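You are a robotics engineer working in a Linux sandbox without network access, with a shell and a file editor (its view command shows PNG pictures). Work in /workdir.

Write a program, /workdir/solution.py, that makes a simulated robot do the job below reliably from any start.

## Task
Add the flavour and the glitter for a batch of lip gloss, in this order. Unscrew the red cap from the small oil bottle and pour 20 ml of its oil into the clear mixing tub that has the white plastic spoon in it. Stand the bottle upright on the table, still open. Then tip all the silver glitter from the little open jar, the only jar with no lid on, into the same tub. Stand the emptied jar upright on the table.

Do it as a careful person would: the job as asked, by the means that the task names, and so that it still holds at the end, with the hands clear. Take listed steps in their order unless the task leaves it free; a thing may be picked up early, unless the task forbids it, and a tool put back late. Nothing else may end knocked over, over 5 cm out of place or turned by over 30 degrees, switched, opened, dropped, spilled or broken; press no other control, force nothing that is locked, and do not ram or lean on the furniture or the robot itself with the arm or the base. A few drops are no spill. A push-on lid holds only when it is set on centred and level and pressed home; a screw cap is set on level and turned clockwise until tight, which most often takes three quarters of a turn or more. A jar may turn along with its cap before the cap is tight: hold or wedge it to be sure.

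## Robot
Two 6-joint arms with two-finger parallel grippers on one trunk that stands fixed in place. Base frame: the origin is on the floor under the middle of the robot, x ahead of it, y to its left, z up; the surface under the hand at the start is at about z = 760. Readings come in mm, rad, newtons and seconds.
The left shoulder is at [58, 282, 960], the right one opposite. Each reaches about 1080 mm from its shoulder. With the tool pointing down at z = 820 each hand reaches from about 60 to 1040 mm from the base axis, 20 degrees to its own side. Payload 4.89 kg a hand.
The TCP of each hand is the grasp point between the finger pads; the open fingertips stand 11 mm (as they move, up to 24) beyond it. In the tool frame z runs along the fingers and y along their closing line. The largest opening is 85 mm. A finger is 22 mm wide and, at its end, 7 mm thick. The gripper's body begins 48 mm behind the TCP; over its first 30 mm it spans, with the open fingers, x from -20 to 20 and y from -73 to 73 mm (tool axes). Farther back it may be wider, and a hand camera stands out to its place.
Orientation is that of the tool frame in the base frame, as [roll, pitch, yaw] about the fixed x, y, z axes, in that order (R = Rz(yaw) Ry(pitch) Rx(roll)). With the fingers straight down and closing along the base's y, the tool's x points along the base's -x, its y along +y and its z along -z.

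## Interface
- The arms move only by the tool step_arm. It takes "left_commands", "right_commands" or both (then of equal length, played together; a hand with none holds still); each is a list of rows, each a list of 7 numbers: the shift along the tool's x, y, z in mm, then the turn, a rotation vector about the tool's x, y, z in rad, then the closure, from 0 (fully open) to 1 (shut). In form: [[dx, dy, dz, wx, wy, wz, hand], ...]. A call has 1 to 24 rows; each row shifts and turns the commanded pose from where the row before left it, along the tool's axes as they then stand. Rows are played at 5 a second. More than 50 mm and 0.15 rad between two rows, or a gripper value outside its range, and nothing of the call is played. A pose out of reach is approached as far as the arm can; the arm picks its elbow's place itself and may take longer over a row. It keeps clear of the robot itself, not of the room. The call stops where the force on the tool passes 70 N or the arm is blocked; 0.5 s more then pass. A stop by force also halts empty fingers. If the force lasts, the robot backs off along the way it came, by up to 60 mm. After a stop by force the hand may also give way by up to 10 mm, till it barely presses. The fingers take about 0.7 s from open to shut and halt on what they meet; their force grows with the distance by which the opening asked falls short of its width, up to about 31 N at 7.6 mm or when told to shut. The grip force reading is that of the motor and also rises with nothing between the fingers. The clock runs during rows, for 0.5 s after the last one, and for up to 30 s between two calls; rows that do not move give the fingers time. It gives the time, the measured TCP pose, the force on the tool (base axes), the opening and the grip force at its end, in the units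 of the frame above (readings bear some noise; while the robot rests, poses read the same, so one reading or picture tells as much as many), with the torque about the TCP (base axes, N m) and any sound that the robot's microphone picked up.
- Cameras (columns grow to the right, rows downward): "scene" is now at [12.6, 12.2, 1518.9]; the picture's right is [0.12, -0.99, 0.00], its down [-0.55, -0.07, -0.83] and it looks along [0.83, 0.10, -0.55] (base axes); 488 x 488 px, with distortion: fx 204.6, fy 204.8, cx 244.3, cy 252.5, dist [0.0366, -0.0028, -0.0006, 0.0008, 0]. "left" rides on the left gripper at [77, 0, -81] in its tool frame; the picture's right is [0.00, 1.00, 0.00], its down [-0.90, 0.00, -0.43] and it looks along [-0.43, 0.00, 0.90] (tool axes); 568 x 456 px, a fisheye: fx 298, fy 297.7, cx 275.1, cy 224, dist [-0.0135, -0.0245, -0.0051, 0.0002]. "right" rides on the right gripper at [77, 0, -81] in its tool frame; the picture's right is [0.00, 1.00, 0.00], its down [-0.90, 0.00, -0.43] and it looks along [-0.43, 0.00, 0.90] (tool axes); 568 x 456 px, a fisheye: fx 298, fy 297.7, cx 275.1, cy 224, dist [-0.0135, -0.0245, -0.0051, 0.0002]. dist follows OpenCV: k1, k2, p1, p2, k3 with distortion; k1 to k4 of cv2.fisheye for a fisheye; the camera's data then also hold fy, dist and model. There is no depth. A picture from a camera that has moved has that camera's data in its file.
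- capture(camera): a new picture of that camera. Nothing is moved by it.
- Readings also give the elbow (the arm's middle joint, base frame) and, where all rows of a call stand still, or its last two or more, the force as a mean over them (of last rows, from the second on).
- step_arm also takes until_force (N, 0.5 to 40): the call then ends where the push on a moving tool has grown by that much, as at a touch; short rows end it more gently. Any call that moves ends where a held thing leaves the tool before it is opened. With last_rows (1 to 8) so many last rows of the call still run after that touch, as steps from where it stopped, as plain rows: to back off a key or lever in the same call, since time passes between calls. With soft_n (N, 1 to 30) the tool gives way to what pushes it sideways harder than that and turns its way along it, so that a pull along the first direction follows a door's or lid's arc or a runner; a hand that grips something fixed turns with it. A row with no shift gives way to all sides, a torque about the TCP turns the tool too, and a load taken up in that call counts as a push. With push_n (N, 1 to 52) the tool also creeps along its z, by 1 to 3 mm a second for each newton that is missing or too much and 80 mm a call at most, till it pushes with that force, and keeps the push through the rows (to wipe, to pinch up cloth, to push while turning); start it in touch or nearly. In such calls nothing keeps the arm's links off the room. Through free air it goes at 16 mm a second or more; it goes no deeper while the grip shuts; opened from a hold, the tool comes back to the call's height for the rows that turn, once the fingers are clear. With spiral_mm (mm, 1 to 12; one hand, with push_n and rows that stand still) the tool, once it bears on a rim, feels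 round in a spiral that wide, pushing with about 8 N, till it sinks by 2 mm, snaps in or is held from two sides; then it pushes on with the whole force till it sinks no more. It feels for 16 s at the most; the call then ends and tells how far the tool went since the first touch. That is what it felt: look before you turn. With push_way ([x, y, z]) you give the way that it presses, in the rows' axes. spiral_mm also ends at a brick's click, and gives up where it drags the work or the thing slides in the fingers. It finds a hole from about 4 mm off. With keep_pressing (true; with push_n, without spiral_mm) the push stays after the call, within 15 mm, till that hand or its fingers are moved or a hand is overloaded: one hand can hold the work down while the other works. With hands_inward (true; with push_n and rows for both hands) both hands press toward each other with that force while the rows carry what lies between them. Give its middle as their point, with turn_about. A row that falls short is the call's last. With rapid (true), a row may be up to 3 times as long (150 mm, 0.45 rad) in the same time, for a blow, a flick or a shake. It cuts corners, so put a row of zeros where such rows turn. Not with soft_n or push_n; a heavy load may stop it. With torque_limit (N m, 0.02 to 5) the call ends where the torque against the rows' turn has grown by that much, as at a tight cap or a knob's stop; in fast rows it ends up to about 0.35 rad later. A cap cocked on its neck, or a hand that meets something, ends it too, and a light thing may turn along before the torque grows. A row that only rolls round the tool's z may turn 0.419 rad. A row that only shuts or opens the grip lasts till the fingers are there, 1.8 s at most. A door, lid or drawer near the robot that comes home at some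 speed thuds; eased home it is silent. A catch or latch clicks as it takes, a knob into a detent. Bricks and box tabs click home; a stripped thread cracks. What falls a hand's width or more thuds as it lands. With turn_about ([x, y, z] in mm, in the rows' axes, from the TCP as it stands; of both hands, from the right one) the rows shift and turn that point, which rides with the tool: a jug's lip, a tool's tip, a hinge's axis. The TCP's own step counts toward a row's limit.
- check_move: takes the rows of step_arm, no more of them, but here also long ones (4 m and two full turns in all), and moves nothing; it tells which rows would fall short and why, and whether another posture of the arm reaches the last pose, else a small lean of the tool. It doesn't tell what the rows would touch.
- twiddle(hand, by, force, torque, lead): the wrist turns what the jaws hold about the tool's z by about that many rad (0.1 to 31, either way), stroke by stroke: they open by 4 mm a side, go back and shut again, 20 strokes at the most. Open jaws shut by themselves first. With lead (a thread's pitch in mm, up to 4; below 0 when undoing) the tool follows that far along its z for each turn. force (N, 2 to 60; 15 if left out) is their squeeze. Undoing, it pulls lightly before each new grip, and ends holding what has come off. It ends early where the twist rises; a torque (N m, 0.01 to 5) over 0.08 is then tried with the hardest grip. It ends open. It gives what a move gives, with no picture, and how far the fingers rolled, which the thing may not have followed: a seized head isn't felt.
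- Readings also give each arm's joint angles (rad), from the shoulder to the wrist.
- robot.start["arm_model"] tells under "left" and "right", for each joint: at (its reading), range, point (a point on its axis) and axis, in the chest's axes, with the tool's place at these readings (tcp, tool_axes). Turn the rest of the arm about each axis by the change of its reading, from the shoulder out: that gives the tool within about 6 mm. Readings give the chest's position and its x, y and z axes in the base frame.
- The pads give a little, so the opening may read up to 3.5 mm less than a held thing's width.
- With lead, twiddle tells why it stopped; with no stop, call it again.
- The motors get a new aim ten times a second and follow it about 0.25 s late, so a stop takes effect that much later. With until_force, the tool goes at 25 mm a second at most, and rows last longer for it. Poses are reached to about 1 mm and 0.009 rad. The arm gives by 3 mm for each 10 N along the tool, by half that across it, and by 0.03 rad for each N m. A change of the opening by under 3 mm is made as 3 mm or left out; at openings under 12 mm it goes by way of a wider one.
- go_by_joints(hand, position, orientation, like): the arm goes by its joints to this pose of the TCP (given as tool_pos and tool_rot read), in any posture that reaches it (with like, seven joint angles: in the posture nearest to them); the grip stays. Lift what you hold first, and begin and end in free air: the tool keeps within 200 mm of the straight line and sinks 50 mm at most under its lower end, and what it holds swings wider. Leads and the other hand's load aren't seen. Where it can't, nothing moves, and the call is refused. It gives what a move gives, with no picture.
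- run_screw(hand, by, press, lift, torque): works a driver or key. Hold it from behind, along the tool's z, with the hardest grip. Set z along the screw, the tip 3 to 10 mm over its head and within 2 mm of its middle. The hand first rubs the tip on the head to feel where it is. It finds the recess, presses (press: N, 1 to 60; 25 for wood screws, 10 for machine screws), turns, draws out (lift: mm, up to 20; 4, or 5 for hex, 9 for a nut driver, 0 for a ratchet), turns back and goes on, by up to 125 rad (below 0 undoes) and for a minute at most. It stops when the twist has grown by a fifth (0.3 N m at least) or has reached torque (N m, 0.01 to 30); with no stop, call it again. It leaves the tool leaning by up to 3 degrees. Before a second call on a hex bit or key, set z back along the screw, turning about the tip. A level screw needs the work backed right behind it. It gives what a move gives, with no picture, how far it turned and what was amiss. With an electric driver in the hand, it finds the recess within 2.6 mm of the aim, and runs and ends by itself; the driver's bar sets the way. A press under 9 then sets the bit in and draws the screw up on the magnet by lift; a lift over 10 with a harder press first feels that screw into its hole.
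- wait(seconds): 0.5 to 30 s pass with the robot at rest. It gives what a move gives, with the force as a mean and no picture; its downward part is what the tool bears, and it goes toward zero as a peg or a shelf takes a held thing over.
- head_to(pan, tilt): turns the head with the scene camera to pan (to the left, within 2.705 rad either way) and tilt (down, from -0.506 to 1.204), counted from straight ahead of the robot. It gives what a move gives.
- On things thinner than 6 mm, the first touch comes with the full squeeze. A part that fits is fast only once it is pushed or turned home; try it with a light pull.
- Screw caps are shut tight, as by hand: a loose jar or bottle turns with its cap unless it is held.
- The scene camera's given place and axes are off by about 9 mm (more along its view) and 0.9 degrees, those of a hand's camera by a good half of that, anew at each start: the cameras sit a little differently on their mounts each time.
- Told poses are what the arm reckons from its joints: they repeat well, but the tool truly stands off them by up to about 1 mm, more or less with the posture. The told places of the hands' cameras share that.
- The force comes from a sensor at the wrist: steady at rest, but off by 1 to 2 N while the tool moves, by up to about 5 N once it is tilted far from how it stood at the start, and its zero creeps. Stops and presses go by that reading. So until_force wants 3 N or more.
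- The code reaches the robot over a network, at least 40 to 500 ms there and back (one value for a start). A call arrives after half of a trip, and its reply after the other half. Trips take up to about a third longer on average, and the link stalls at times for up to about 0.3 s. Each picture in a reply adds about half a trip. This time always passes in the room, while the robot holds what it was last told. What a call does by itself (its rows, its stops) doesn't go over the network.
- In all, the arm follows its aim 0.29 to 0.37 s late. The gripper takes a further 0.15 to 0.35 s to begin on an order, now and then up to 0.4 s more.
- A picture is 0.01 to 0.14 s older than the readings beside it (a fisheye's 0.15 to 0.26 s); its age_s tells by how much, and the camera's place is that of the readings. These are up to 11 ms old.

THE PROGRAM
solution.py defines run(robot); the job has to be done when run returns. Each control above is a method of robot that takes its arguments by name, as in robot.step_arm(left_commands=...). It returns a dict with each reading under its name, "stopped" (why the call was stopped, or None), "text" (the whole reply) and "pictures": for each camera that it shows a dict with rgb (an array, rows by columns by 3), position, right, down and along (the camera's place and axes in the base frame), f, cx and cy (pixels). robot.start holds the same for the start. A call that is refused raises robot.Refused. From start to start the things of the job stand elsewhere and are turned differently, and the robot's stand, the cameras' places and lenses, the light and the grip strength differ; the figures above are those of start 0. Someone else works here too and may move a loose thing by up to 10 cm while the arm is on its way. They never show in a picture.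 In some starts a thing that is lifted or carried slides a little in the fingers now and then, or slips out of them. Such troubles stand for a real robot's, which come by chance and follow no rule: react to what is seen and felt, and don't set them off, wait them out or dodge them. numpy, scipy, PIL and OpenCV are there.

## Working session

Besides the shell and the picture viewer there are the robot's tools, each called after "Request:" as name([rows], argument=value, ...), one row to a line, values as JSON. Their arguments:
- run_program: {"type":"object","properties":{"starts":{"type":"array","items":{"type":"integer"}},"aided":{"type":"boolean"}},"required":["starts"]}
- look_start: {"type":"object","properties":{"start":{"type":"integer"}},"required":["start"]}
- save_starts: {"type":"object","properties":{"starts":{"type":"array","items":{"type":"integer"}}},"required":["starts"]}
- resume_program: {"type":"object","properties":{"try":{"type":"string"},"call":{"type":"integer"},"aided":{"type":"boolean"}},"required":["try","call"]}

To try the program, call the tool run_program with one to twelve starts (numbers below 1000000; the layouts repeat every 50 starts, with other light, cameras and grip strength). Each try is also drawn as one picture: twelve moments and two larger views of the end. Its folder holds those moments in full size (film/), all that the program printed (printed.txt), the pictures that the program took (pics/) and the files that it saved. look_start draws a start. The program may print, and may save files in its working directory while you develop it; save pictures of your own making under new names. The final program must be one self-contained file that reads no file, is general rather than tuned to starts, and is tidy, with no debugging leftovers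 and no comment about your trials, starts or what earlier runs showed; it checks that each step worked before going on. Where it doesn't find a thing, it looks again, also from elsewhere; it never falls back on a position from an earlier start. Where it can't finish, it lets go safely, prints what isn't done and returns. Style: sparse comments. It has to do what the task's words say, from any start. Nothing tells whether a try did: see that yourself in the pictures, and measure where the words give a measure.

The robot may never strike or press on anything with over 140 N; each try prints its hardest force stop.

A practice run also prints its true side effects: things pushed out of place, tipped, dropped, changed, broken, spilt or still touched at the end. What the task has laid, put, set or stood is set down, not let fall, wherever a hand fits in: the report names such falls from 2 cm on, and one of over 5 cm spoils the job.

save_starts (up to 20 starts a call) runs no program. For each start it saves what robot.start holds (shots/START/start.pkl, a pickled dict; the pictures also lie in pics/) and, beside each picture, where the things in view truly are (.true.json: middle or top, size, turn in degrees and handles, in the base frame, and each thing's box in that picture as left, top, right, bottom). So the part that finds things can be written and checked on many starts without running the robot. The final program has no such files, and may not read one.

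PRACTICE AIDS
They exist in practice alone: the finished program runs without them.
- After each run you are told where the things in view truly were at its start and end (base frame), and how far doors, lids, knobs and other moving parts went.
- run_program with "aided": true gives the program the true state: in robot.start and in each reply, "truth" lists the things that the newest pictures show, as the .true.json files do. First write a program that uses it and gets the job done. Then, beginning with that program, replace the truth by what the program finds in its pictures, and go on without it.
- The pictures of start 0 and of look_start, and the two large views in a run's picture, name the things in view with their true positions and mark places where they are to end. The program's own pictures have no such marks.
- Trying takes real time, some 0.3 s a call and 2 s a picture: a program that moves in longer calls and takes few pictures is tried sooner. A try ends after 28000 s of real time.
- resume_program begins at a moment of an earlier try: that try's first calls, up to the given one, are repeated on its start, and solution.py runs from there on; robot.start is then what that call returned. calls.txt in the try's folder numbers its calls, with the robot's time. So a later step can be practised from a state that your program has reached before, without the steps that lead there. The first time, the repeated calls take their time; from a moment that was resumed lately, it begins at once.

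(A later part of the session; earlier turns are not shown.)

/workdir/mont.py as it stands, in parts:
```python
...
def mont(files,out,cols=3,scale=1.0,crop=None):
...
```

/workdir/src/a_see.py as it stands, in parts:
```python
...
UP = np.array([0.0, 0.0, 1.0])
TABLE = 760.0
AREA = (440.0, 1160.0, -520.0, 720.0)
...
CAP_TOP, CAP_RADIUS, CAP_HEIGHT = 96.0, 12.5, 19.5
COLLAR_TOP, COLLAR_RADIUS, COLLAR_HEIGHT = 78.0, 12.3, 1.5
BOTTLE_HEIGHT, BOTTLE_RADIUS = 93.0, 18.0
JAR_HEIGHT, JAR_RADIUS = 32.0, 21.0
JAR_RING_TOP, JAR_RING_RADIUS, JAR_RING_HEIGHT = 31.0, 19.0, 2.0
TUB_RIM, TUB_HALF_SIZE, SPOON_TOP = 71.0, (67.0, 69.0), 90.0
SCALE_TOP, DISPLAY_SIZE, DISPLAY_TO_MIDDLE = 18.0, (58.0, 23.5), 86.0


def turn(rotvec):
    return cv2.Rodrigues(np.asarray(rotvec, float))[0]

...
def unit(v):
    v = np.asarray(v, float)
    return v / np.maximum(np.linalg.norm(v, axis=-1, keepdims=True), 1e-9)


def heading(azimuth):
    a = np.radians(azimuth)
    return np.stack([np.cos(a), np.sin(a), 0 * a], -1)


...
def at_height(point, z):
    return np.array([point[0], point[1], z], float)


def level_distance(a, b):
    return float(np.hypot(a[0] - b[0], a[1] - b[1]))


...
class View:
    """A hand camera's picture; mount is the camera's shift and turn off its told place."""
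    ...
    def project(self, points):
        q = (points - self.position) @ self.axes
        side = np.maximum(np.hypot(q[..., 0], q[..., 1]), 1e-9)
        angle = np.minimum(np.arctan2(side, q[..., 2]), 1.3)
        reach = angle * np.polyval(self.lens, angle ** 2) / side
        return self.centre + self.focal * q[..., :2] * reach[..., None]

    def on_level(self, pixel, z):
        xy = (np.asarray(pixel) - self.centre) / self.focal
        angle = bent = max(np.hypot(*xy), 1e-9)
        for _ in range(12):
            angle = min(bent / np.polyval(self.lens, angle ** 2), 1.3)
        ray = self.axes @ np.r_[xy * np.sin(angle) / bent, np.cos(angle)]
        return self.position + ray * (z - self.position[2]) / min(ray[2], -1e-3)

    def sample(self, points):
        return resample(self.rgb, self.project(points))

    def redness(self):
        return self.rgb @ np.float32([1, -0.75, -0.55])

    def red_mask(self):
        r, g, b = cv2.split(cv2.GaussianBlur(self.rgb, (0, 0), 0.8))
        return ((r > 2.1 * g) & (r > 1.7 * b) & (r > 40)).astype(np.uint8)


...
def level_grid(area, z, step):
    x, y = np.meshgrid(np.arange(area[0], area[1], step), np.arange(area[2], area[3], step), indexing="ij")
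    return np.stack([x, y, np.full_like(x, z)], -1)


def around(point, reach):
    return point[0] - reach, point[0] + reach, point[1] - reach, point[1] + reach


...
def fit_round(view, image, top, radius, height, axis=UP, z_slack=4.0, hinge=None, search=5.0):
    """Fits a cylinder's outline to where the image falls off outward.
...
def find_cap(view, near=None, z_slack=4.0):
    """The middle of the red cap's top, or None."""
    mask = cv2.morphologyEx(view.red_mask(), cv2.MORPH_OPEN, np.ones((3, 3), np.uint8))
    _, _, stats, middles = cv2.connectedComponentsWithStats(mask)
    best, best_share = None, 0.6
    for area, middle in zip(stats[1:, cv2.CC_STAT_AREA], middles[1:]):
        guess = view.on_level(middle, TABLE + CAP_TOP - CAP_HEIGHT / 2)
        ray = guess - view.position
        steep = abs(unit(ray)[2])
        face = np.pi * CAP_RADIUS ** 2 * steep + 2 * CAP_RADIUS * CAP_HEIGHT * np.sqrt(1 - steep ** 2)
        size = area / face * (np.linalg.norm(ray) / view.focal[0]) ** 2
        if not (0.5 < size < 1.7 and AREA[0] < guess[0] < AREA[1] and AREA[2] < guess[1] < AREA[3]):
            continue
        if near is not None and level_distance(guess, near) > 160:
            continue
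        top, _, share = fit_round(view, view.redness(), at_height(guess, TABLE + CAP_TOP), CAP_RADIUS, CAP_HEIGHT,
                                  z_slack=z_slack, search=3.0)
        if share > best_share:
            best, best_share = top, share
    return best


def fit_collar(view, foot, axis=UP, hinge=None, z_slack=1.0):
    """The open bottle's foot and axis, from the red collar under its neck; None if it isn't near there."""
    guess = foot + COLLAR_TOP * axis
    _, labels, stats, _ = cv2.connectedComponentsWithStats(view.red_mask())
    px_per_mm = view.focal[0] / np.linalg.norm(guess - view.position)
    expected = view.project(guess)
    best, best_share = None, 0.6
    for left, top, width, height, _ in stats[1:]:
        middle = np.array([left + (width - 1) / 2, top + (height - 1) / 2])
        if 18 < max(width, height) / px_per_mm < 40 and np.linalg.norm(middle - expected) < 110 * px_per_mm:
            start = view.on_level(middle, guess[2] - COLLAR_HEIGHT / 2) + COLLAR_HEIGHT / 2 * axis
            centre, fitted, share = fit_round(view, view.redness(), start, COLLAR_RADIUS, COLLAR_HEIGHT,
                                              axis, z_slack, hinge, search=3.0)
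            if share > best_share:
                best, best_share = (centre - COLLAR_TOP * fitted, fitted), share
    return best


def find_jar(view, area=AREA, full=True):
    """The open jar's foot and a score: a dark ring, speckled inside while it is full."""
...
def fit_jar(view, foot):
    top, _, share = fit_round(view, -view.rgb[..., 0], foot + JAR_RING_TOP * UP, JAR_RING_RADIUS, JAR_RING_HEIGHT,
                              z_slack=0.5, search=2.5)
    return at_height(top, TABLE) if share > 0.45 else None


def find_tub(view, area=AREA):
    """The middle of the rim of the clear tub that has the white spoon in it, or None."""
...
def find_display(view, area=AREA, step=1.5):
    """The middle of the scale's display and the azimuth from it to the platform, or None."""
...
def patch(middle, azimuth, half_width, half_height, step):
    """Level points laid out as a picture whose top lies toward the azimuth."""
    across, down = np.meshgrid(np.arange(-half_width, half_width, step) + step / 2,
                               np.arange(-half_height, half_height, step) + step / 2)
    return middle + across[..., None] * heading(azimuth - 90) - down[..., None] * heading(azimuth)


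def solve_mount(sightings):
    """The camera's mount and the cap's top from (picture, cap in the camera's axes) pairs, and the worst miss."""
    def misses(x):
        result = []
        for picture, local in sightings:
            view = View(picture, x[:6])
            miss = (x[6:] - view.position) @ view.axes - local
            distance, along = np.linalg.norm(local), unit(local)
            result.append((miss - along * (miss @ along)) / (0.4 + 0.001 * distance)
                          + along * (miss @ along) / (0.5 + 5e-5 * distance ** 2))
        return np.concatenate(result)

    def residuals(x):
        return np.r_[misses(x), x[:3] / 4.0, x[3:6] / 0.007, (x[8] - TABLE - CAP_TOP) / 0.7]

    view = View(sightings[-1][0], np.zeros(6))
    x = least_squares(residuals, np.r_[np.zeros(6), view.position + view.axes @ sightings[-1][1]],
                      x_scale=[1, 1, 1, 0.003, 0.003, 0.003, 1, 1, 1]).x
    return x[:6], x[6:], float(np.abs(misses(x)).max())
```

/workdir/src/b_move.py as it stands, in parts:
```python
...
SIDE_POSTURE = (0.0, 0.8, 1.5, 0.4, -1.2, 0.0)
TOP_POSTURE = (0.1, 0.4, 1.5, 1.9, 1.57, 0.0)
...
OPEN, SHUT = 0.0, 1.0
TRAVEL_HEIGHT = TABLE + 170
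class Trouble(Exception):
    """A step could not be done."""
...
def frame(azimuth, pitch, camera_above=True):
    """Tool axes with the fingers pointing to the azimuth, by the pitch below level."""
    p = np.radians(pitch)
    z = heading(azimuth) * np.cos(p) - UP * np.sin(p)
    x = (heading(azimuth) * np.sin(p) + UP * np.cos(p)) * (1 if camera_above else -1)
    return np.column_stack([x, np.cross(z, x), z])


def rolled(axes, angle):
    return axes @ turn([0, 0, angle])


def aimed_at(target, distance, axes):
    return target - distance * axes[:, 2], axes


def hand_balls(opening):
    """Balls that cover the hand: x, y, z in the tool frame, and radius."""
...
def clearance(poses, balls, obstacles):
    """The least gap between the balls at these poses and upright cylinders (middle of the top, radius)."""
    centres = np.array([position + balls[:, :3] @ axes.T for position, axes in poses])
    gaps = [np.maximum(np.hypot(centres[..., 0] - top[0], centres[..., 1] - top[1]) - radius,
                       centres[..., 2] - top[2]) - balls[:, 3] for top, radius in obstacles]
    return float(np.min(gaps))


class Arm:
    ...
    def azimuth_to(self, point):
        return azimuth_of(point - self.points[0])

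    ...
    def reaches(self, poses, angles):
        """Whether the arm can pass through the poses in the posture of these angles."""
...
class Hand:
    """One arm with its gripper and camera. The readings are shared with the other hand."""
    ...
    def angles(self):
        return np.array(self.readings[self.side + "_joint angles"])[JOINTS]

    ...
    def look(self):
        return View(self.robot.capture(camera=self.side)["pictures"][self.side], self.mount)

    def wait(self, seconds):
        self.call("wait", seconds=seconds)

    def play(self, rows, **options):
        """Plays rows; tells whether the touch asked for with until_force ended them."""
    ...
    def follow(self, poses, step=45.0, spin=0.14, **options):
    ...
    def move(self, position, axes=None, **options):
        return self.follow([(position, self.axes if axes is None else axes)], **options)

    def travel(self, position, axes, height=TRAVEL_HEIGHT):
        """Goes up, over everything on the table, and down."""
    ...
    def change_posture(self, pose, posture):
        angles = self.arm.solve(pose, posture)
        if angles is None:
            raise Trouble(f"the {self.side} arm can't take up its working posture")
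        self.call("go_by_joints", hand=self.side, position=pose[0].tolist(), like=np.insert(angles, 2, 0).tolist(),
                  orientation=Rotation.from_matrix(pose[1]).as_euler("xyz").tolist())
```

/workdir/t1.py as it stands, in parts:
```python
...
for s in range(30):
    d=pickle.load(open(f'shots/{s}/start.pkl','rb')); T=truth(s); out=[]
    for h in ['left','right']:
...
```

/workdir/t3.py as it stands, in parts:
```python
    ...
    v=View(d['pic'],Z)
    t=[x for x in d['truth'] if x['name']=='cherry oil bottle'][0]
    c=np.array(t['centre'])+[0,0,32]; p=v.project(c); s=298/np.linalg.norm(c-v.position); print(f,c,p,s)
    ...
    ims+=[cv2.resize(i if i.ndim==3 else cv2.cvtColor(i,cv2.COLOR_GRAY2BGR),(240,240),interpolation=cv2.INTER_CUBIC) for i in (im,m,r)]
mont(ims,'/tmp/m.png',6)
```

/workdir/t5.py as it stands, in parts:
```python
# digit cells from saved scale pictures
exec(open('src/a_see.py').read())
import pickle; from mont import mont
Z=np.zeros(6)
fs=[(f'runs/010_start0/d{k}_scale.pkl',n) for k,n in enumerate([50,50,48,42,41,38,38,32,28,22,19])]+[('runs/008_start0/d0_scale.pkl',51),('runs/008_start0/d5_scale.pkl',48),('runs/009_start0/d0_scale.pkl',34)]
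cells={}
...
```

```bash
cd /workdir && cat > t6.py <<'E'
exec(open('src/a_see.py').read())
import pickle
Z=np.zeros(6)
fs=[(f'runs/010_start0/d{k}_scale.pkl',n) for k,n in enumerate([50,50,48,42,41,38,38,32,28,22,19])]+[('runs/008_start0/d0_scale.pkl',51),('runs/008_start0/d5_scale.pkl',48),('runs/009_start0/d0_scale.pkl',34)]
cells={}
for f,n in fs:
    d=pickle.load(open(f,'rb')); v=View(d['pic'],Z); m,az=find_display(v,around([824,460],80),0.75)
    for dig,x in zip(str(n),(-15.5,-4.0)):
        g=v.sample(patch(m+x*heading(az-90)+2.3*heading(az),az,6,8.25,0.25))[...,1]
        ink=np.clip((np.percentile(g,90)-g)/(np.percentile(g,90)-np.percentile(g,5)),0,1)
        cells.setdefault(dig,[]).append(cv2.resize(ink,(8,11),interpolation=cv2.INTER_AREA))
T={k:np.mean(v,0) for k,v in cells.items()}
T['6']=T['9'][::-1,::-1]
im=np.zeros((66*4,48*4),np.uint8)
P=np.array([(4,3),(44,3),(44,12),(33,29),(27,45),(25,63),(13,63),(15,45),(22,29),(32,13),(4,13)])*4
cv2.fillPoly(im,[P],255); T['7']=cv2.resize(cv2.GaussianBlur(im/255.,(0,0),8),(8,11),interpolation=cv2.INTER_AREA)
for r in range(11): print(' '.join(''.join('.-+#'[int(min(3,x*4))] for x in T[str(k)][r]) for k in range(10)))
E
python3 t6.py
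```

```text
...--... ....-... ...--... ....-... .....-.. ..----.. ..-++-.. .-+++++. ....-... ...-....
..+###-. ..+##+.. .-####+. .-####-. ....##+. .+#####. .+####-. -######- .-####+. .-####-.
.+#--##. .+#+#+.. .+#--##- .##--##. ...+##+. .##-.... -#+.-#+. .----##. .##--##- .+#--##-
.##..+#- .-.-#+.. .+-..+#- .+-..+#- ..-#+#+. .#+..... -#-..... ....-#-. .##..+#- .##..-#+
-#+..-#- ...-#+.. .....##- ....-#+. ..#+-#+. .##+#+-. +####+-. ....#+.. .+#+-##. .##..-#+
-#+..-#- ...-#+.. ....+#+. ...###.. .+#.-#+. .##++##- +##-+#+. ...+#-.. .-####-. .+#+-##+
-#+..-#- ...-#+.. ..-##+.. ...--##. -#-.-#+. .....+#+ +#-..##. ...##... .##--+#- .-+####+
-##..+#- ...-#+.. .-##-... .--..-#+ +######+ .....-#+ +#-..##. ..-#+... +#+..-#+ .....-#-
.+#-.##. ...-#+.. .+#+.--. -##..+#+ -+--+##- -##..+#- -##--#+. ..+#-... -##..+#+ .+#-.+#-
.-####+. .+#####+ -######+ .+#####. ....-#+. .+####+. .-####-. ..+#-... .+#####. .-####+.
..-++-.. .-++---- .-----+- ..-++-.. .....+-. ..-++-.. ....-... ..-+.... ..-++-.. ..-++-..
```

```bash
cd /workdir && python3 - <<'E'
import subprocess
digits=subprocess.run(['python3','t6.py'],capture_output=True,text=True).stdout
s=open('src/a_see.py').read()
s=s.replace('''SCALE_TOP, DISPLAY_SIZE, DISPLAY_TO_MIDDLE = 18.0, (58.0, 23.5), 86.0
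''','''SCALE_TOP, DISPLAY_SIZE, DISPLAY_TO_MIDDLE = 18.0, (58.0, 23.5), 86.0

# The scale's digits, in cells of 1.5 mm.
DIGITS = """
'''+digits+'"""\n')
s=s.replace('''    """The middle of the red cap's top, or None."""''','''    """The middle of the red cap's top and a score, or None."""''')
s=s.replace('''            best, best_share = top, share
    return best


def fit_collar''','''            best, best_share = (top, share), share
    return best


def fit_collar''')
s=s.replace('''        middle = np.array([left + (width - 1) / 2, top + (height - 1) / 2])
        if 18 < max(width, height) / px_per_mm < 40 and np.linalg.norm(middle - expected) < 110 * px_per_mm:
            start = view.on_level(middle, guess[2] - COLLAR_HEIGHT / 2) + COLLAR_HEIGHT / 2 * axis
            centre, fitted, share = fit_round(view, view.redness(), start, COLLAR_RADIUS, COLLAR_HEIGHT,
                                              axis, z_slack, hinge, search=3.0)
            if share > best_share:
                best, best_share = (centre - COLLAR_TOP * fitted, fitted), share
''','''        nearest = np.array([left + (width - 1) / 2, top + height - 0.5])
        if 14 < width / px_per_mm < 45 and np.linalg.norm(nearest - expected) < 130 * px_per_mm:
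            edge = view.on_level(nearest, guess[2] - COLLAR_HEIGHT)
            start = edge + COLLAR_RADIUS * unit(at_height(edge - view.position, 0)) + COLLAR_HEIGHT * UP
            centre, fitted, share = fit_round(view, view.redness(), start, COLLAR_RADIUS, COLLAR_HEIGHT,
                                              axis, z_slack, hinge, search=3.0)
            column, row = np.clip(view.project(centre), 0, np.array(mask.shape[::-1]) - 1).astype(int)
            if share > best_share and not mask[row, column]:
                best, best_share = (centre - COLLAR_TOP * fitted, fitted), share
''')
s=s.replace('''    _, labels, stats, _ = cv2.connectedComponentsWithStats(view.red_mask())
''','''    mask = view.red_mask()
    _, _, stats, _ = cv2.connectedComponentsWithStats(mask)
''')
s=s.replace("COLLAR_TOP, COLLAR_RADIUS, COLLAR_HEIGHT = 78.0, 12.3, 1.5","COLLAR_TOP, COLLAR_RADIUS, COLLAR_HEIGHT = 78.0, 11.7, 1.5")
s=s.replace('''def solve_mount(''','''def read_grams(view, middle, azimuth):
    """The two-digit number on the display, or None where it isn't clear."""
    cells = np.array([[[".-+#".index(mark) for mark in cell] for cell in line.split()]
                      for line in DIGITS.strip().splitlines()], np.float32)
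    shapes = [cv2.resize(np.pad(cells[:, digit], ((1, 1), (0, 0))), None, fx=3, fy=3) for digit in range(10)]
    number = 0
    for across in (-15.5, -4.0):
        place = middle + across * heading(azimuth - 90) + 2.3 * heading(azimuth)
        green = view.sample(patch(place, azimuth, 8, 12, 0.5))[..., 1]
        ink = cv2.GaussianBlur(np.percentile(green, 85) - green, (0, 0), 0.8)
        scores = np.array([cv2.matchTemplate(ink[3:-3], shape[3:-3], cv2.TM_CCOEFF_NORMED).max() for shape in shapes])
        second, best = np.sort(scores)[-2:]
        if best < 0.7 or best - second < 0.03:
            return None
        number = 10 * number + int(scores.argmax())
    return number


def glitter_share(view, foot, axis):
    """How much of the jar's inside, seen through its mouth, is covered by dark flakes."""
    middle = foot + JAR_RING_TOP * axis
    first = unit(np.cross(axis, [0.3, 0.9, 0.1]))
    u, v = np.meshgrid(np.arange(-13, 13.1, 0.5), np.arange(-13, 13.1, 0.5))
    red = view.sample(middle + u[..., None] * first + v[..., None] * np.cross(axis, first))[..., 0]
    closed = cv2.morphologyEx(red, cv2.MORPH_CLOSE, np.ones((15, 15), np.uint8))
    return float(np.mean((red < 0.5 * closed)[np.hypot(u, v) < 13]))


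def bare_spots(views, margin=42.0, step=6.0):
    """Places with nothing but the table's wood around them."""
    grid = level_grid(AREA, TABLE, step)
    bare = np.zeros(grid.shape[:2], bool)
    for view in views:
        rgb = view.sample(grid).clip(0) + 4
        red, hue = rgb[..., 0], rgb[..., 1:] / rgb[..., :1]
        warm = (hue[..., 0] > 0.7) & (hue[..., 1] < 0.85 * hue[..., 0])
        if warm.any():
            wood = warm & (red >= np.percentile(red[warm], 70))
            like_wood = np.all(np.abs(hue - np.median(hue[wood], 0)) < [0.05, 0.08], -1)
            bare |= like_wood & (red > 0.6 * np.median(red[wood]))
    room = cv2.distanceTransform(np.pad(bare, 1).astype(np.uint8), cv2.DIST_L2, 5)[1:-1, 1:-1] * step
    return grid[room > margin]


def agreed(finds):
    """Of (place, score) pairs from several pictures, the place that is best backed; None if there is none."""
    finds = [find for find in finds if find is not None]
    backing = [sum(score for other, score in finds if level_distance(other, place) < 35) for place, _ in finds]
    return finds[int(np.argmax(backing))][0] if finds else None


def solve_mount(''')
open('src/a_see.py','w').write(s)
E
cat > t7.py <<'E'
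exec(open('src/a_see.py').read().replace("        if best < 0.7","        print('  ',scores.argmax(),round(float(best),2),round(float(second),2),end='')\n        if best < 0.7"))
import pickle; from mont import mont
np.set_printoptions(precision=1,suppress=True,linewidth=200)
Z=np.zeros(6)
fs=[(f'runs/010_start0/d{k}_scale.pkl',n) for k,n in enumerate([50,50,48,42,41,38,38,32,28,22,19])]+[('runs/008_start0/d0_scale.pkl',51),('runs/008_start0/d5_scale.pkl',48),('runs/009_start0/d0_scale.pkl',34)]
for f,n in fs:
    d=pickle.load(open(f,'rb')); v=View(d['pic'],Z); m,az=find_display(v,around([824,460],80),0.75)
    t=[x for x in d['truth'] if x['name']=='cherry oil bottle'][0]
    c=fit_collar(v,at_height(t['centre'],778))
    print(' ',n,read_grams(v,m,az),c and c[0]-at_height(t['centre'],778))
ims=[]
for s in range(0,30,3):
    d=pickle.load(open(f'shots/{s}/start.pkl','rb')); vs=[View(d['pictures'][h],Z) for h in('left','right')]
    g=level_grid(AREA,TABLE,3.0); im=vs[0].sample(g).clip(0,255).astype(np.uint8)
    for p in bare_spots(vs): im[int((p[0]-AREA[0])/3),int((p[1]-AREA[2])/3)]=(0,0,255)
    ims.append(im[::-1,::-1,::-1].copy())
mont(ims,'/tmp/m.png',3,1.1)
E
python3 t7.py
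```

```text
   5 0.95 0.78   0 0.95 0.79  50 50 [ 0.6 -2.6 -0.2]
   5 0.95 0.77   0 0.96 0.78  50 50 [ 0.7 -2.6 -0.2]
   4 0.96 0.47   8 0.94 0.84  48 48 [ 0.7 -1.7 -0.2]
   4 0.96 0.49   2 0.93 0.68  42 42 [ 0.4 -2.  -0.3]
   4 0.96 0.48   1 0.96 0.58  41 41 [-0.1 -1.6 -0.1]
   3 0.96 0.78   8 0.95 0.85  38 38 [ 1.3 -2.6 -0.2]
   3 0.96 0.77   8 0.95 0.85  38 38 [ 0.6 -1.3 -0.3]
   3 0.95 0.78   2 0.95 0.7  32 32 [ 0.4 -2.5 -0.4]
   2 0.95 0.7   8 0.94 0.84  28 28 [ 1.3 -2.  -0.2]
   2 0.95 0.69   2 0.94 0.68  22 22 [ 1.4 -1.6 -0.2]
   1 0.97 0.64   9 0.94 0.75  19 19 [ 0.6 -2.4 -0.3]
   5 0.95 0.77   1 0.95 0.55  51 51 [ 0.8 -2.2 -0.3]
   4 0.96 0.48   8 0.93 0.84  48 48 [ 1.8 -2.  -0.1]
   3 0.93 0.76   4 0.95 0.49  34 34 None
```

View /tmp/m.png

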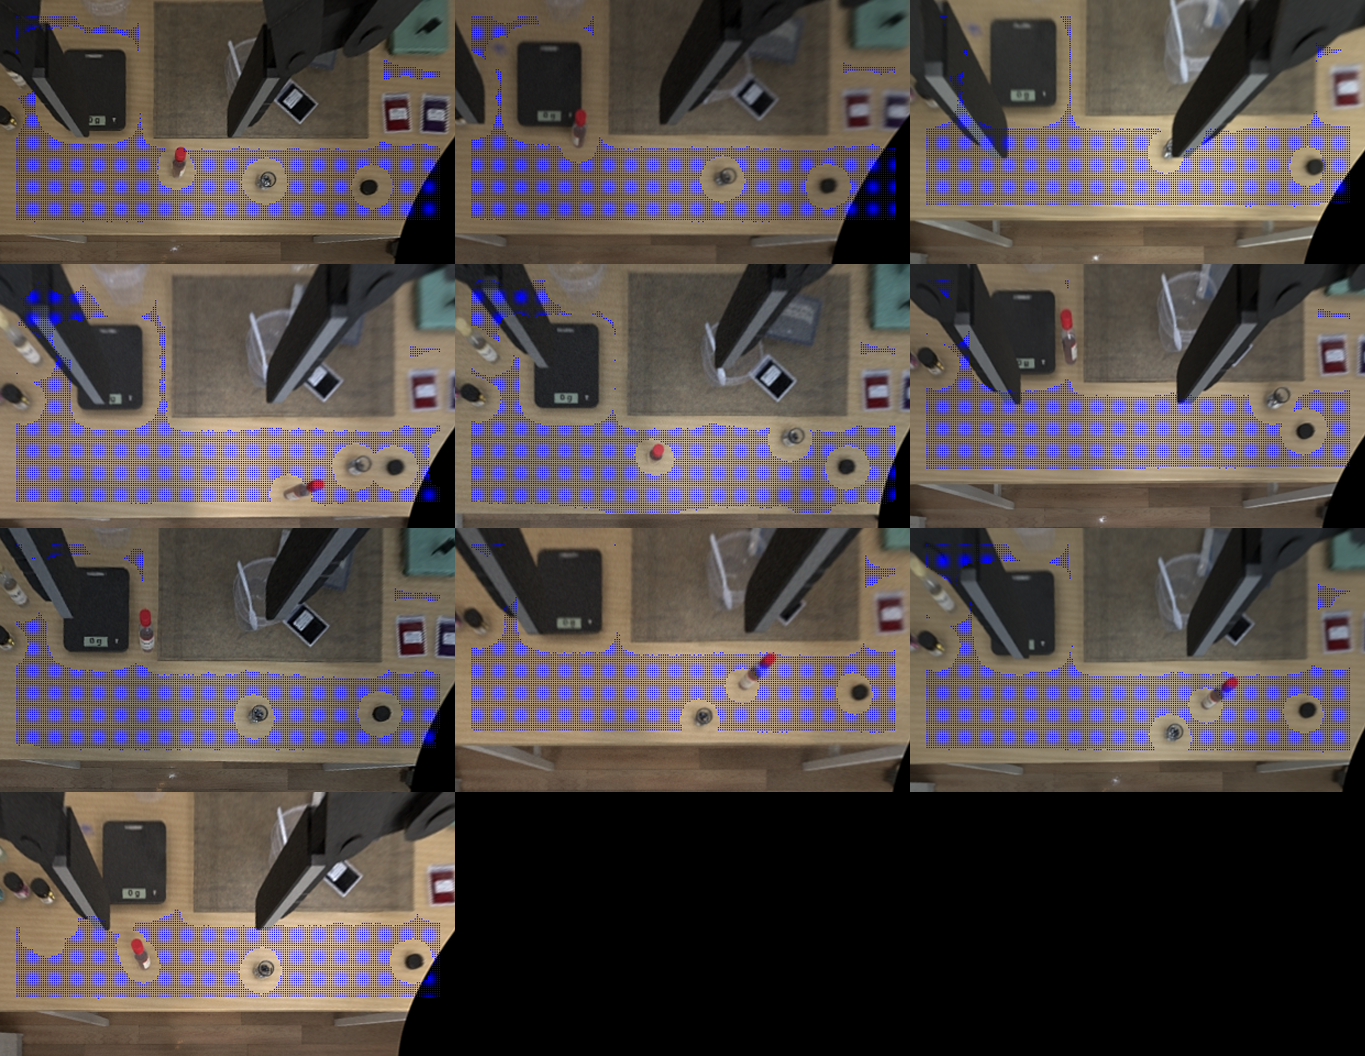

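```bash
cd /workdir && cat > src/c_job.py <<'E'


# ---------------------------------------------------------------- the job

OIL_GRAMS = 20 * 0.92
# The open bottle's weight once the oil has stopped running at a tilt.
WEIGHTS = (19.5, 22.0, 28.0, 32.0, 38.2, 41.6, 45.3, 54.0)
TILTS = (110.0, 102.0, 96.0, 93.0, 89.0, 87.0, 85.0, 80.0)
EMPTYING_TILT = 141.0
POUR_PITCH = 8.0
TUB_RADIUS = 82.0
WORK_PLACE = np.array([650.0, 220.0, TABLE])
HOLDING_AZIMUTH = -25.0
HOME = {"left": np.array([560.0, 430.0, 1050.0]), "right": np.array([560.0, -430.0, 1050.0])}


class Thing:
    """Something round that stands on its foot, or is held from the side."""

    def __init__(self, name, radius, height, grip_height, pitch):
        self.name, self.radius, self.height = name, radius, height
        self.grip_height, self.pitch, self.width = grip_height, pitch, 2 * radius - 1.5
        self.foot = None
        self.foot_in_hand = self.axis_in_hand = None

    def note_hold(self, hand, foot, axis):
        self.foot_in_hand = (foot - hand.position) @ hand.axes * [1, 0, 1]
        self.axis_in_hand = unit(axis @ hand.axes * [1, 0, 1])

    def held_at(self, hand):
        return hand.position + hand.axes @ self.foot_in_hand, hand.axes @ self.axis_in_hand

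    def standing_pose(self, spot, azimuth):
        axes = frame(azimuth, np.degrees(np.arctan2(-self.axis_in_hand[2], self.axis_in_hand[0])))
        return spot - axes @ self.foot_in_hand, axes


class Job:
    def __init__(self, robot):
        self.start = robot.start
        readings = dict(robot.start)
        self.left, self.right = Hand(robot, readings, "left"), Hand(robot, readings, "right")
        self.bottle = Thing("bottle", BOTTLE_RADIUS, BOTTLE_HEIGHT, 45.0, 17.0)
        self.jar = Thing("jar", JAR_RADIUS, JAR_HEIGHT, 25.0, 27.0)
        self.capped = True
        self.cap = self.tub = self.display = self.spots = None
        self.full_weight = self.weight = self.tilt = None

    # Finding things

    def look_at(self, hand, place, offset=0.0, distance=300.0):
        camera_above = np.sin(hand.angles[4]) < 0
        for pitch in (50, 40, 30) if camera_above else (60, 50, 40):
            pose = aimed_at(place, distance, frame(hand.arm.azimuth_to(place) + offset, pitch, camera_above))
            pose[0][2] = max(pose[0][2], TRAVEL_HEIGHT)
            if hand.arm.reaches([pose], hand.angles):
                hand.travel(*pose)
                break
        return hand.look()

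    def search(self, hand, name, finder, near):
        """Looks at a place and around it, from changing sides, until the finder has a result."""
        for shift, offset in (((0, 0), 0), ((0, 0), 25), ((0, 0), -25), ((0, 170), 0), ((0, -170), 0),
                              ((-150, 0), 0), ((120, 0), 0)):
            found = finder(self.look_at(hand, near + [*shift, 0], offset))
            if found is not None:
                return found
        raise Trouble(f"the {name} can't be found")

    def park(self, hand):
        hand.travel(HOME[hand.side], frame(0, 30) if np.sin(hand.angles[4]) < 0 else frame(0, 70, False))

    def survey(self):
        views = [View(self.start["pictures"][hand.side], hand.mount) for hand in (self.left, self.right)]

        def noting(finder):
            return lambda view: views.append(view) or finder(view)

        self.display = self.search(self.left, "scale", noting(find_display), np.array([850.0, 380.0, TABLE]))
        self.tub = self.search(self.right, "mixing tub", noting(find_tub), np.array([900.0, 0.0, TABLE + 50]))[0]
        self.spots = bare_spots(views)
        jar, cap = agreed(map(find_jar, views)), agreed(map(find_cap, views))
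        if jar is None:
            jar = self.search(self.right, "glitter jar", find_jar, np.array([680.0, -80.0, TABLE]))[0]
        self.jar.foot = jar
        self.park(self.right)
        self.calibrate(self.left, WORK_PLACE if cap is None else cap)
        self.left.move(at_height(self.left.position, TABLE + 270))
        azimuth = self.left.arm.azimuth_to(self.bottle.foot)
        place = at_height(self.bottle.foot, TABLE + 240) - 110 * heading(azimuth)
        self.left.change_posture((place, frame(azimuth, self.bottle.pitch)), SIDE_POSTURE)

    def calibrate(self, hand, guess):
        """Finds out how the hand's camera sits from views of the red cap; sets the bottle's place."""
        for _ in range(4):
            axes = frame(hand.arm.azimuth_to(guess), 70, False)
            sightings = []
            for roll in (0.0, 1.3, -1.3):
                hand.travel(*aimed_at(at_height(guess, TABLE + CAP_TOP), 130, rolled(axes, roll)))
                view = hand.look()
                found = find_cap(view, guess, z_slack=30.0)
                if found is None or level_distance(found[0], guess) > 45:
                    break
                sightings.append((view.picture, (found[0] - view.position) @ view.axes))
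            else:
                mount, top, miss = solve_mount(sightings)
                guess = top
                if miss < 2.5:
                    hand.mount, self.bottle.foot = mount, at_height(top, TABLE)
                    return
                continue
            guess = (found or self.search(hand, "oil bottle", find_cap, at_height(guess, TABLE)))[0]
        raise Trouble("the red cap can't be seen clearly")

    def locate(self, thing, view):
        """Where the thing stands, near where it was last; None if the picture doesn't show it there."""
        if thing is self.jar:
            found = find_jar(view, around(thing.foot, 150), full=False)
            return None if found is None else fit_jar(view, found[0])
        if self.capped:
            found = find_cap(view, thing.foot, z_slack=0.5)
        else:
            found = fit_collar(view, thing.foot)
        return None if found is None else at_height(found[0], thing.foot[2])

    def scale_middle(self):
        middle, azimuth = self.display
        return middle + DISPLAY_TO_MIDDLE * heading(azimuth)

    def obstacles(self, but=None):
        found = [(at_height(self.tub, TABLE + SPOON_TOP), TUB_RADIUS + 12), (self.scale_middle(), 135.0)]
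        found += [(thing.foot + (thing.height + 3) * UP, thing.radius) for thing in (self.bottle, self.jar)
                  if thing is not but and thing not in (self.left.held, self.right.held)]
        return found + ([] if self.cap is None else [(self.cap, CAP_RADIUS)])

    def free_spot(self, wish, fits):
        """The bare place nearest to the wish that leaves room to work and passes the test."""
        spots = self.spots[np.argsort(np.linalg.norm(self.spots - wish, axis=1))]
        for room in (120.0, 60.0):
            free = np.all([np.linalg.norm(spots[:, :2] - top[:2], axis=1) > min(radius, 90) + room
                           for top, radius in self.obstacles()], 0)
            for spot in spots[free][:1500:5]:
                if fits(spot):
                    return spot
        raise Trouble("there is no free place on the table")

    # Taking and standing things

    def grasp_poses(self, thing, foot, axes):
        grip = foot + thing.grip_height * UP
        if thing is self.jar:
            grip = grip - 6 * unit(at_height(axes[:, 2], 0))
        return [aimed_at(grip, back, axes) for back in (140, 95, 50, 25, 0)]

    def grasp_gap(self, hand, thing, foot, axes):
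        """The room that the open hand has on its way to the thing; very low where the arm can't go there."""
        poses = self.grasp_poses(thing, foot, axes)
        gap = clearance(poses, hand_balls(85), self.obstacles(but=thing))
        return gap if gap < 0 or hand.arm.reaches(poses[::4], SIDE_POSTURE) else -1000.0

    def grasp_axes(self, hand, thing):
        best, best_gap = None, -5.0
        for pitch in thing.pitch + np.array([0, 10, 20]):
            for offset in (0, 15, -15, 30, -30, 45, -45):
                axes = frame(hand.arm.azimuth_to(thing.foot) + offset, pitch)
                gap = self.grasp_gap(hand, thing, thing.foot, axes)
                if gap > 10:
                    return axes
                if gap > best_gap:
                    best, best_gap = axes, gap
        if best is None:
            raise Trouble(f"the hand has no way to the {thing.name}")
        return best

    def close_in(self, hand, thing, axes):
        """Goes up to the thing in stages, looking at each; backs out and gives False if it isn't where it was."""
        for stage, limit in ((0, 25), (2, 14), (4, 9)):
            pose = self.grasp_poses(thing, thing.foot, axes)[stage]
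            if np.linalg.norm(pose[0] - hand.position) > 110 or stage == 0 and hand.position[2] > pose[0][2] + 30:
                hand.travel(*pose)
            else:
                hand.move(*pose, step=25)
            foot = self.locate(thing, hand.look())
            if foot is None or level_distance(foot, thing.foot) > limit:
                hand.move(self.grasp_poses(thing, thing.foot, axes)[0][0], step=25)
                if foot is None:
                    foot = self.search(hand, thing.name, lambda view: self.locate(thing, view), thing.foot)
                thing.foot = foot
                return False
            thing.foot = foot
        return True

    def take(self, hand, thing):
        """Grips the thing from the side at its own pitch, by way of a free place if it stands too tight for that."""
        for _ in range(6):
            if hand.held is thing:
                if abs(thing.axis_in_hand[2] + np.sin(np.radians(thing.pitch))) < 0.1:
                    return
                spot, azimuth = self.standing_place(hand, thing, thing.foot)
                self.stand(hand, spot, azimuth)
                self.release(hand)
            if hand.width < 80:
                hand.grip(OPEN)
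            axes = self.grasp_axes(hand, thing)
            if self.close_in(hand, thing, axes):
                hand.grip(SHUT)
                if abs(hand.width - thing.width) < 4:
                    hand.held = thing
                    thing.note_hold(hand, thing.foot, UP)
                else:
                    hand.grip(OPEN)
                    hand.move(hand.position - 140 * axes[:, 2], step=25)
        raise Trouble(f"the {thing.name} can't be gripped")

    def check_hold(self, hand):
        """Looks how the open bottle sits in the fingers, as it may have slid."""
        if hand.held is self.bottle and not self.capped:
            found = fit_collar(hand.look(), *self.bottle.held_at(hand), hinge=hand.axes[:, 1], z_slack=8.0)
            if found is not None:
                self.bottle.note_hold(hand, *found)

    def standing_place(self, hand, thing, wish):
        def fits(spot):
            return self.grasp_gap(hand, thing, spot, frame(hand.arm.azimuth_to(spot), thing.pitch)) > 10

        spot = self.free_spot(at_height(wish, TABLE), fits)
        return spot, hand.arm.azimuth_to(spot)

    def touch_down(self, hand, level):
        """Lowers the hand until what it holds bears on something, which should be about when it is at the level."""
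        for _ in range(2):
            if not hand.move(at_height(hand.position, level - 12), step=2.5, until_force=3.5):
                raise Trouble("nothing is felt where the table should be")
            if hand.position[2] < level + 4:
                break

    def stand(self, hand, spot, azimuth):
        thing = hand.held
        position, axes = thing.standing_pose(spot, azimuth)
        hand.travel(position + 35 * UP, axes)
        self.check_hold(hand)
        position, axes = thing.standing_pose(spot, azimuth)
        hand.move(position + 11 * UP, axes, step=15)
        self.touch_down(hand, position[2])
        thing.foot = at_height(thing.held_at(hand)[0], spot[2])
        thing.note_hold(hand, thing.foot, UP)

    def release(self, hand):
        """Lets go, backs off and sees that the thing stands; gives that picture."""
        thing, hand.held = hand.held, None
        hand.grip(OPEN)
        hand.move(hand.position - 140 * hand.axes[:, 2], step=30)
        view = hand.look()
        foot = self.locate(thing, view)
        if foot is None:
            back = hand.position, hand.axes
            foot = self.search(hand, f"{thing.name}, upright,", lambda other: self.locate(thing, other), thing.foot)
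            hand.travel(*back)
        thing.foot = foot
        return view

    # The cap

    def hold_for_opening(self):
        left, right, bottle = self.left, self.right, self.bottle
        axes = frame(HOLDING_AZIMUTH, bottle.pitch)

        def fits(spot):
            return (self.grasp_gap(left, bottle, spot, axes) > 15
                    and right.arm.reaches([(spot + 180 * UP, frame(HOLDING_AZIMUTH + 180, 90))], TOP_POSTURE))

        self.take(left, bottle)
        self.stand(left, self.free_spot(WORK_PLACE, fits), HOLDING_AZIMUTH)
        if abs(left.position[2] - TABLE - bottle.grip_height) > 3:
            left.held = None
            left.grip(0.35)
            left.move(at_height(left.position, TABLE + bottle.grip_height), axes, step=5)
            left.grip(SHUT)
            left.held = bottle

    def unscrew(self):
        right = self.right
        self.hold_for_opening()
        self.calibrate(right, self.bottle.foot)
        self.bottle.note_hold(self.left, self.bottle.foot, UP)
        axes = frame(HOLDING_AZIMUTH + 180, 90)
        grip = self.bottle.foot + (CAP_TOP + 10.5) * UP
        loose, swing, rise = 0.55, 0.75, 0.7
        right.closure = loose
        right.follow([(grip + 100 * UP, rolled(axes, swing)), (grip + 35 * UP, rolled(axes, swing))])
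        for stroke in range(12):
            right.move(grip + stroke * rise * UP, rolled(axes, swing), step=15, spin=0.14)
            right.grip(SHUT)
            if abs(right.width - 2 * CAP_RADIUS) > 3.5:
                raise Trouble("the fingers missed the cap")
            right.play([[0, 0, -rise / 6, 0, 0, -swing / 3, SHUT]] * 6)
            if stroke >= 4 and not right.move(right.position + 14 * UP, step=2.5, until_force=6):
                self.capped = False
                return
            right.closure = loose
            right.play([[0, 0, 0, 0, 0, 0, loose]] + [[0, 0, 0, 0, 0, swing / 2, loose]] * 4)
        raise Trouble("the cap doesn't come off")

    def lay_cap(self):
        left, right = self.left, self.right
        axes = frame(HOLDING_AZIMUTH + 180, 90)
        holder = [(at_height(left.position - back * heading(HOLDING_AZIMUTH), TABLE + 200), 60.0)
                  for back in (0, 90, 180, 270)]

        def fits(spot):
            poses = [(spot + height * UP, axes) for height in (25, 140)]
            return (clearance(poses, hand_balls(45), self.obstacles() + holder) > 15
                    and right.arm.reaches(poses, right.angles))

        spot = self.free_spot(self.bottle.foot + 170 * heading(HOLDING_AZIMUTH - 70), fits)
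        right.follow([(at_height(right.position, TABLE + 140), right.axes), (spot + 140 * UP, axes),
                      (spot + 33 * UP, axes)])
        if abs(right.width - 2 * CAP_RADIUS) > 3.5:
            raise Trouble("the cap slipped out of the fingers")
        self.touch_down(right, TABLE + 24)
        self.cap = spot + 15 * UP
        right.grip(0.4)
        right.closure = OPEN
        right.follow([(spot + 100 * UP, axes), (HOME["right"] + [60, 150, 0], axes)])
        right.change_posture((HOME["right"] + [100, 100, -30], frame(30, 30)), SIDE_POSTURE)

    def uncap(self):
        if self.capped:
            self.unscrew()
        self.lay_cap()

    # Pouring

    def pour_poses(self, thing, azimuth, way, short, tilts):
        """Poses that roll the held thing to the tilts, its mouth over the tub and all else just clear of it."""
        axes, axis = frame(azimuth, POUR_PITCH), thing.axis_in_hand
        mouth = thing.foot_in_hand + thing.height * axis
        body = [[*(thing.foot_in_hand + along * axis), thing.radius + 3] for along in (12, thing.height / 2)]
        balls = np.vstack([hand_balls(thing.width), body])
        poses = []
        for tilt in np.radians(tilts):
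            roll = np.arccos(np.clip((np.cos(tilt) - axis[2] * axes[2, 2]) / (axis[0] * axes[2, 0]), -1, 1))
            turned = rolled(axes, way * roll)
            position = self.tub - short * heading(azimuth) - turned @ mouth
            centres = position + balls[:, :3] @ turned.T
            outside = np.maximum(np.linalg.norm((centres - self.tub)[:, :2], axis=1) - balls[:, 3] - TUB_RADIUS, 0)
            floor = np.maximum(TABLE + SPOON_TOP + 6 - outside, TABLE + 45)
            poses.append((position + np.max(floor + balls[:, 3] - centres[:, 2]) * UP, turned))
        return poses

    def plan_pour(self, hand, tilts):
        way = 1 if hand is self.left else -1
        for short in (10, 22, 32):
            for offset in (0, 10, -10, 20, -20):
                poses = self.pour_poses(hand.held, hand.arm.azimuth_to(self.tub) + offset, way, short, tilts)
                if hand.arm.reaches(poses[:-1:4] + poses[-1:], SIDE_POSTURE):
                    return poses
        raise Trouble("the tub is out of reach")

    def watch_tub(self, watcher):
        def finder(view):
            return find_tub(view, around(self.tub, 230))

        view = self.look_at(watcher, self.tub, 35 if watcher is self.right else -35, 250.0)
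        self.tub = (finder(view) or self.search(watcher, "mixing tub", finder, self.tub))[0]

    def come_over_tub(self, hand, watcher, tilts):
        """Brings the held thing over the tub, not yet running, and gives the poses for the tilts."""
        self.watch_tub(watcher)
        for _ in range(4):
            poses = self.plan_pour(hand, tilts)
            hand.travel(*poses[0])
            self.check_hold(hand)
            poses = self.plan_pour(hand, tilts)
            hand.follow(poses[:4])
            found = find_tub(watcher.look(), around(self.tub, 230))
            if found is not None and level_distance(found[0], self.tub) < 14:
                return poses
            hand.follow(poses[3::-1])
            self.park(hand)
            self.watch_tub(watcher)
        raise Trouble("the tub isn't seen under the hand")

    def weigh(self):
        left, bottle = self.left, self.bottle
        self.take(left, bottle)
        middle, azimuth = self.display
        left.travel(at_height(middle, TRAVEL_HEIGHT) - 130 * heading(azimuth + 35), frame(azimuth - 5, bottle.pitch))
        self.display = find_display(left.look(), around(middle, 170), 1.0) or self.display
        self.stand(left, self.scale_middle(), self.display[1] - 5)
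        view = self.release(left)

        def reading(picture):
            found = find_display(picture, around(self.display[0], 70), 0.75)
            grams = found and read_grams(picture, *found)
            return grams if grams and grams >= 15 else None

        return reading(view) or self.search(left, "scale's reading", reading, self.display[0])

    def pour_oil(self):
        left = self.left
        if self.full_weight is None:
            self.full_weight = self.weight = self.weigh()
        for _ in range(6):
            if self.weight is None:
                self.weight = self.weigh()
            poured = self.full_weight - self.weight
            if poured > OIL_GRAMS - 1.5:
                print(f"Oil poured: {poured} g by the scale, about {poured / OIL_GRAMS * 20:.0f} ml.")
                return
            begins, ends = np.interp([self.weight, self.full_weight - OIL_GRAMS], WEIGHTS, TILTS)
            tilt = ends if self.tilt is None else self.tilt + ends - begins
            self.take(left, self.bottle)
            tilts = np.r_[10, 25, 40, 50, np.arange(57, begins - 8, 7), np.arange(begins - 6, tilt, 1.5), tilt]
            poses = self.come_over_tub(left, self.right, tilts)
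            self.weight, self.tilt = None, tilt
            left.follow(poses[4:])
            left.move(*poses[-1])
            left.wait(7)
            left.follow(poses[-4:3:-3] + poses[3::-1])
        raise Trouble("the oil doesn't run as it should")

    def put_down(self, hand, thing, wish):
        self.take(hand, thing)
        self.stand(hand, *self.standing_place(hand, thing, wish))
        return self.release(hand)

    def stand_bottle(self):
        self.park(self.right)
        self.put_down(self.left, self.bottle, WORK_PLACE + [0, 60, 0])
        self.park(self.left)

    def pour_glitter(self):
        right, jar = self.right, self.jar
        tilts = np.r_[20, 35, 50, 62, np.arange(70, 95, 7), np.arange(95, EMPTYING_TILT, 3), EMPTYING_TILT]
        for _ in range(3):
            self.take(right, jar)
            poses = self.come_over_tub(right, self.left, tilts)
            right.follow(poses[4:])
            right.wait(2.5)
            right.follow(poses[-3:3:-2] + poses[3::-1])
            right.travel(*jar.standing_pose(jar.foot + 60 * UP, right.arm.azimuth_to(jar.foot)))
            if glitter_share(right.look(), *jar.held_at(right)) < 0.02:
                return
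        raise Trouble("glitter is left in the jar")

    def stand_jar(self):
        self.park(self.left)
        self.put_down(self.right, self.jar, self.jar.foot)
        self.park(self.right)

    def let_go(self):
        """Stands down whatever is still held and takes the hands away."""
        for hand in (self.right, self.left):
            try:
                if hand.held is not None:
                    self.stand(hand, *self.standing_place(hand, hand.held, hand.held.foot))
                    hand.held = None
                    hand.grip(OPEN)
                    hand.move(hand.position - 80 * hand.axes[:, 2], step=30)
                elif hand.closure != OPEN:
                    hand.grip(0.4)
                self.park(hand)
            except Trouble as trouble:
                print(f"While letting go: {trouble}.")


def run(robot):
    job = Job(robot)
    steps = [("find the things", job.survey), ("unscrew the cap", job.uncap), ("pour 20 ml of oil", job.pour_oil),
             ("stand the bottle on the table", job.stand_bottle), ("tip in the glitter", job.pour_glitter),
             ("stand the jar on the table", job.stand_jar)]
    slips = 0
    while steps:
        try:
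            steps[0][1]()
            steps.pop(0)
        except Trouble as trouble:
            slips += 1
            if isinstance(trouble, Slipped) and slips <= 4:
                print(f"Trying again: {trouble}.")
                continue
            print(f"Stopped: {trouble}. Not done: {', '.join(name for name, _ in steps)}.")
            job.let_go()
            return
    print("Done.")
E
cat > src/z_dev.py <<'E'


import pickle as _pk, traceback as _tb, time as _tm
_final_run = run
class _Spy:
    def __init__(s, robot):
        s._r, s.start, s.Refused, s._log, s._meta = robot, robot.start, robot.Refused, open('log.txt', 'w'), []
    def __getattr__(s, name):
        def f(**k):
            where = '>'.join(x.name for x in _tb.extract_stack()[:-1] if x.name not in ('run', 'call', 'play', 'follow', '<module>', '<lambda>', 'look'))
            where = where[max(where.find(x) for x in ('survey', 'uncap', 'pour_oil', 'stand_bottle', 'pour_glitter', 'stand_jar', 'let_go')):]
            r = getattr(s._r, name)(**k)
            if name == 'capture':
                h = k['camera']; job = _JOB[0]; hand = getattr(job, h, None); p = r['pictures'][h]
                s._meta.append(dict(where=where, cam=h, pic={a: b for a, b in p.items() if a != 'rgb'}, truth=r.get('truth'), mount=hand and hand.mount.copy(), pos=hand and hand.position, axes=hand and hand.axes))
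                _pk.dump(s._meta, open('meta.pkl', 'wb'))
                t = {x['name'][:4]: (x.get('centre'), x.get('tilt')) for x in r.get('truth') or [] if x['name'][:4] in ('cher', 'glit', 'mixi')}
                print(f"  PIC {len(s._meta)} {h} {where} {t}", file=s._log, flush=True)
            else:
                h = k.get('hand') or ('right' if 'right_commands' in k else 'left')
                print(f"{r['time']:.1f} {h[0]} {where} n{len(k.get(h + '_commands', []))} {r[h + '_tool_pos']} w{r[h + '_grip_width']} F{r[h + '_force']} {(r['stopped'] or '')[:110]}", file=s._log, flush=True)
            return r
        return f
_JOB = []
def _trace(owner, name):
    f = owner[name] if isinstance(owner, dict) else getattr(owner, name)
    def g(*a, **k):
        r = f(*a, **k); print('     =', name, r, file=_SPY[0]._log, flush=True); return r
    owner.__setitem__(name, g) if isinstance(owner, dict) else setattr(owner, name, g)
_SPY = []
def run(robot):
    np.set_printoptions(precision=3, suppress=True, linewidth=200)
    init = Job.__init__
    def spy_init(s, r): init(s, r); _JOB.append(s)
    Job.__init__ = spy_init
    _SPY.append(_Spy(robot))
    for n in ('find_cap', 'fit_collar', 'find_jar', 'fit_jar', 'find_tub', 'find_display', 'read_grams', 'glitter_share', 'solve_mount'): _trace(globals(), n)
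    _final_run(_SPY[0])
    j = _JOB[0]
    print('t', j.left.readings['time'], 'weights', j.full_weight, j.weight, 'tilt', j.tilt)
E
cat > mk.sh <<'E'
#!/bin/bash
# mk.sh [final|extra.py]: builds solution.py
cd /workdir
if [ "$1" = final ]; then cat src/a_see.py src/b_move.py src/c_job.py > solution.py
else cat src/a_see.py src/b_move.py src/c_job.py $1 src/z_dev.py > solution.py; fi
python3 -c "import ast;ast.parse(open('solution.py').read())"; wc -l solution.py
E
chmod +x mk.sh
cat > /tmp/x_survey.py <<'E'

def run(robot):
    job = Job(robot)
    try:
        job.survey()
        hand, thing = job.left, job.bottle
        axes = job.grasp_axes(hand, thing)
        print(job.close_in(hand, thing, axes), thing.foot, hand.mount)
    except Trouble as t: print('trouble', t)
E
./mk.sh /tmp/x_survey.py
```

```text
1096 solution.py
```

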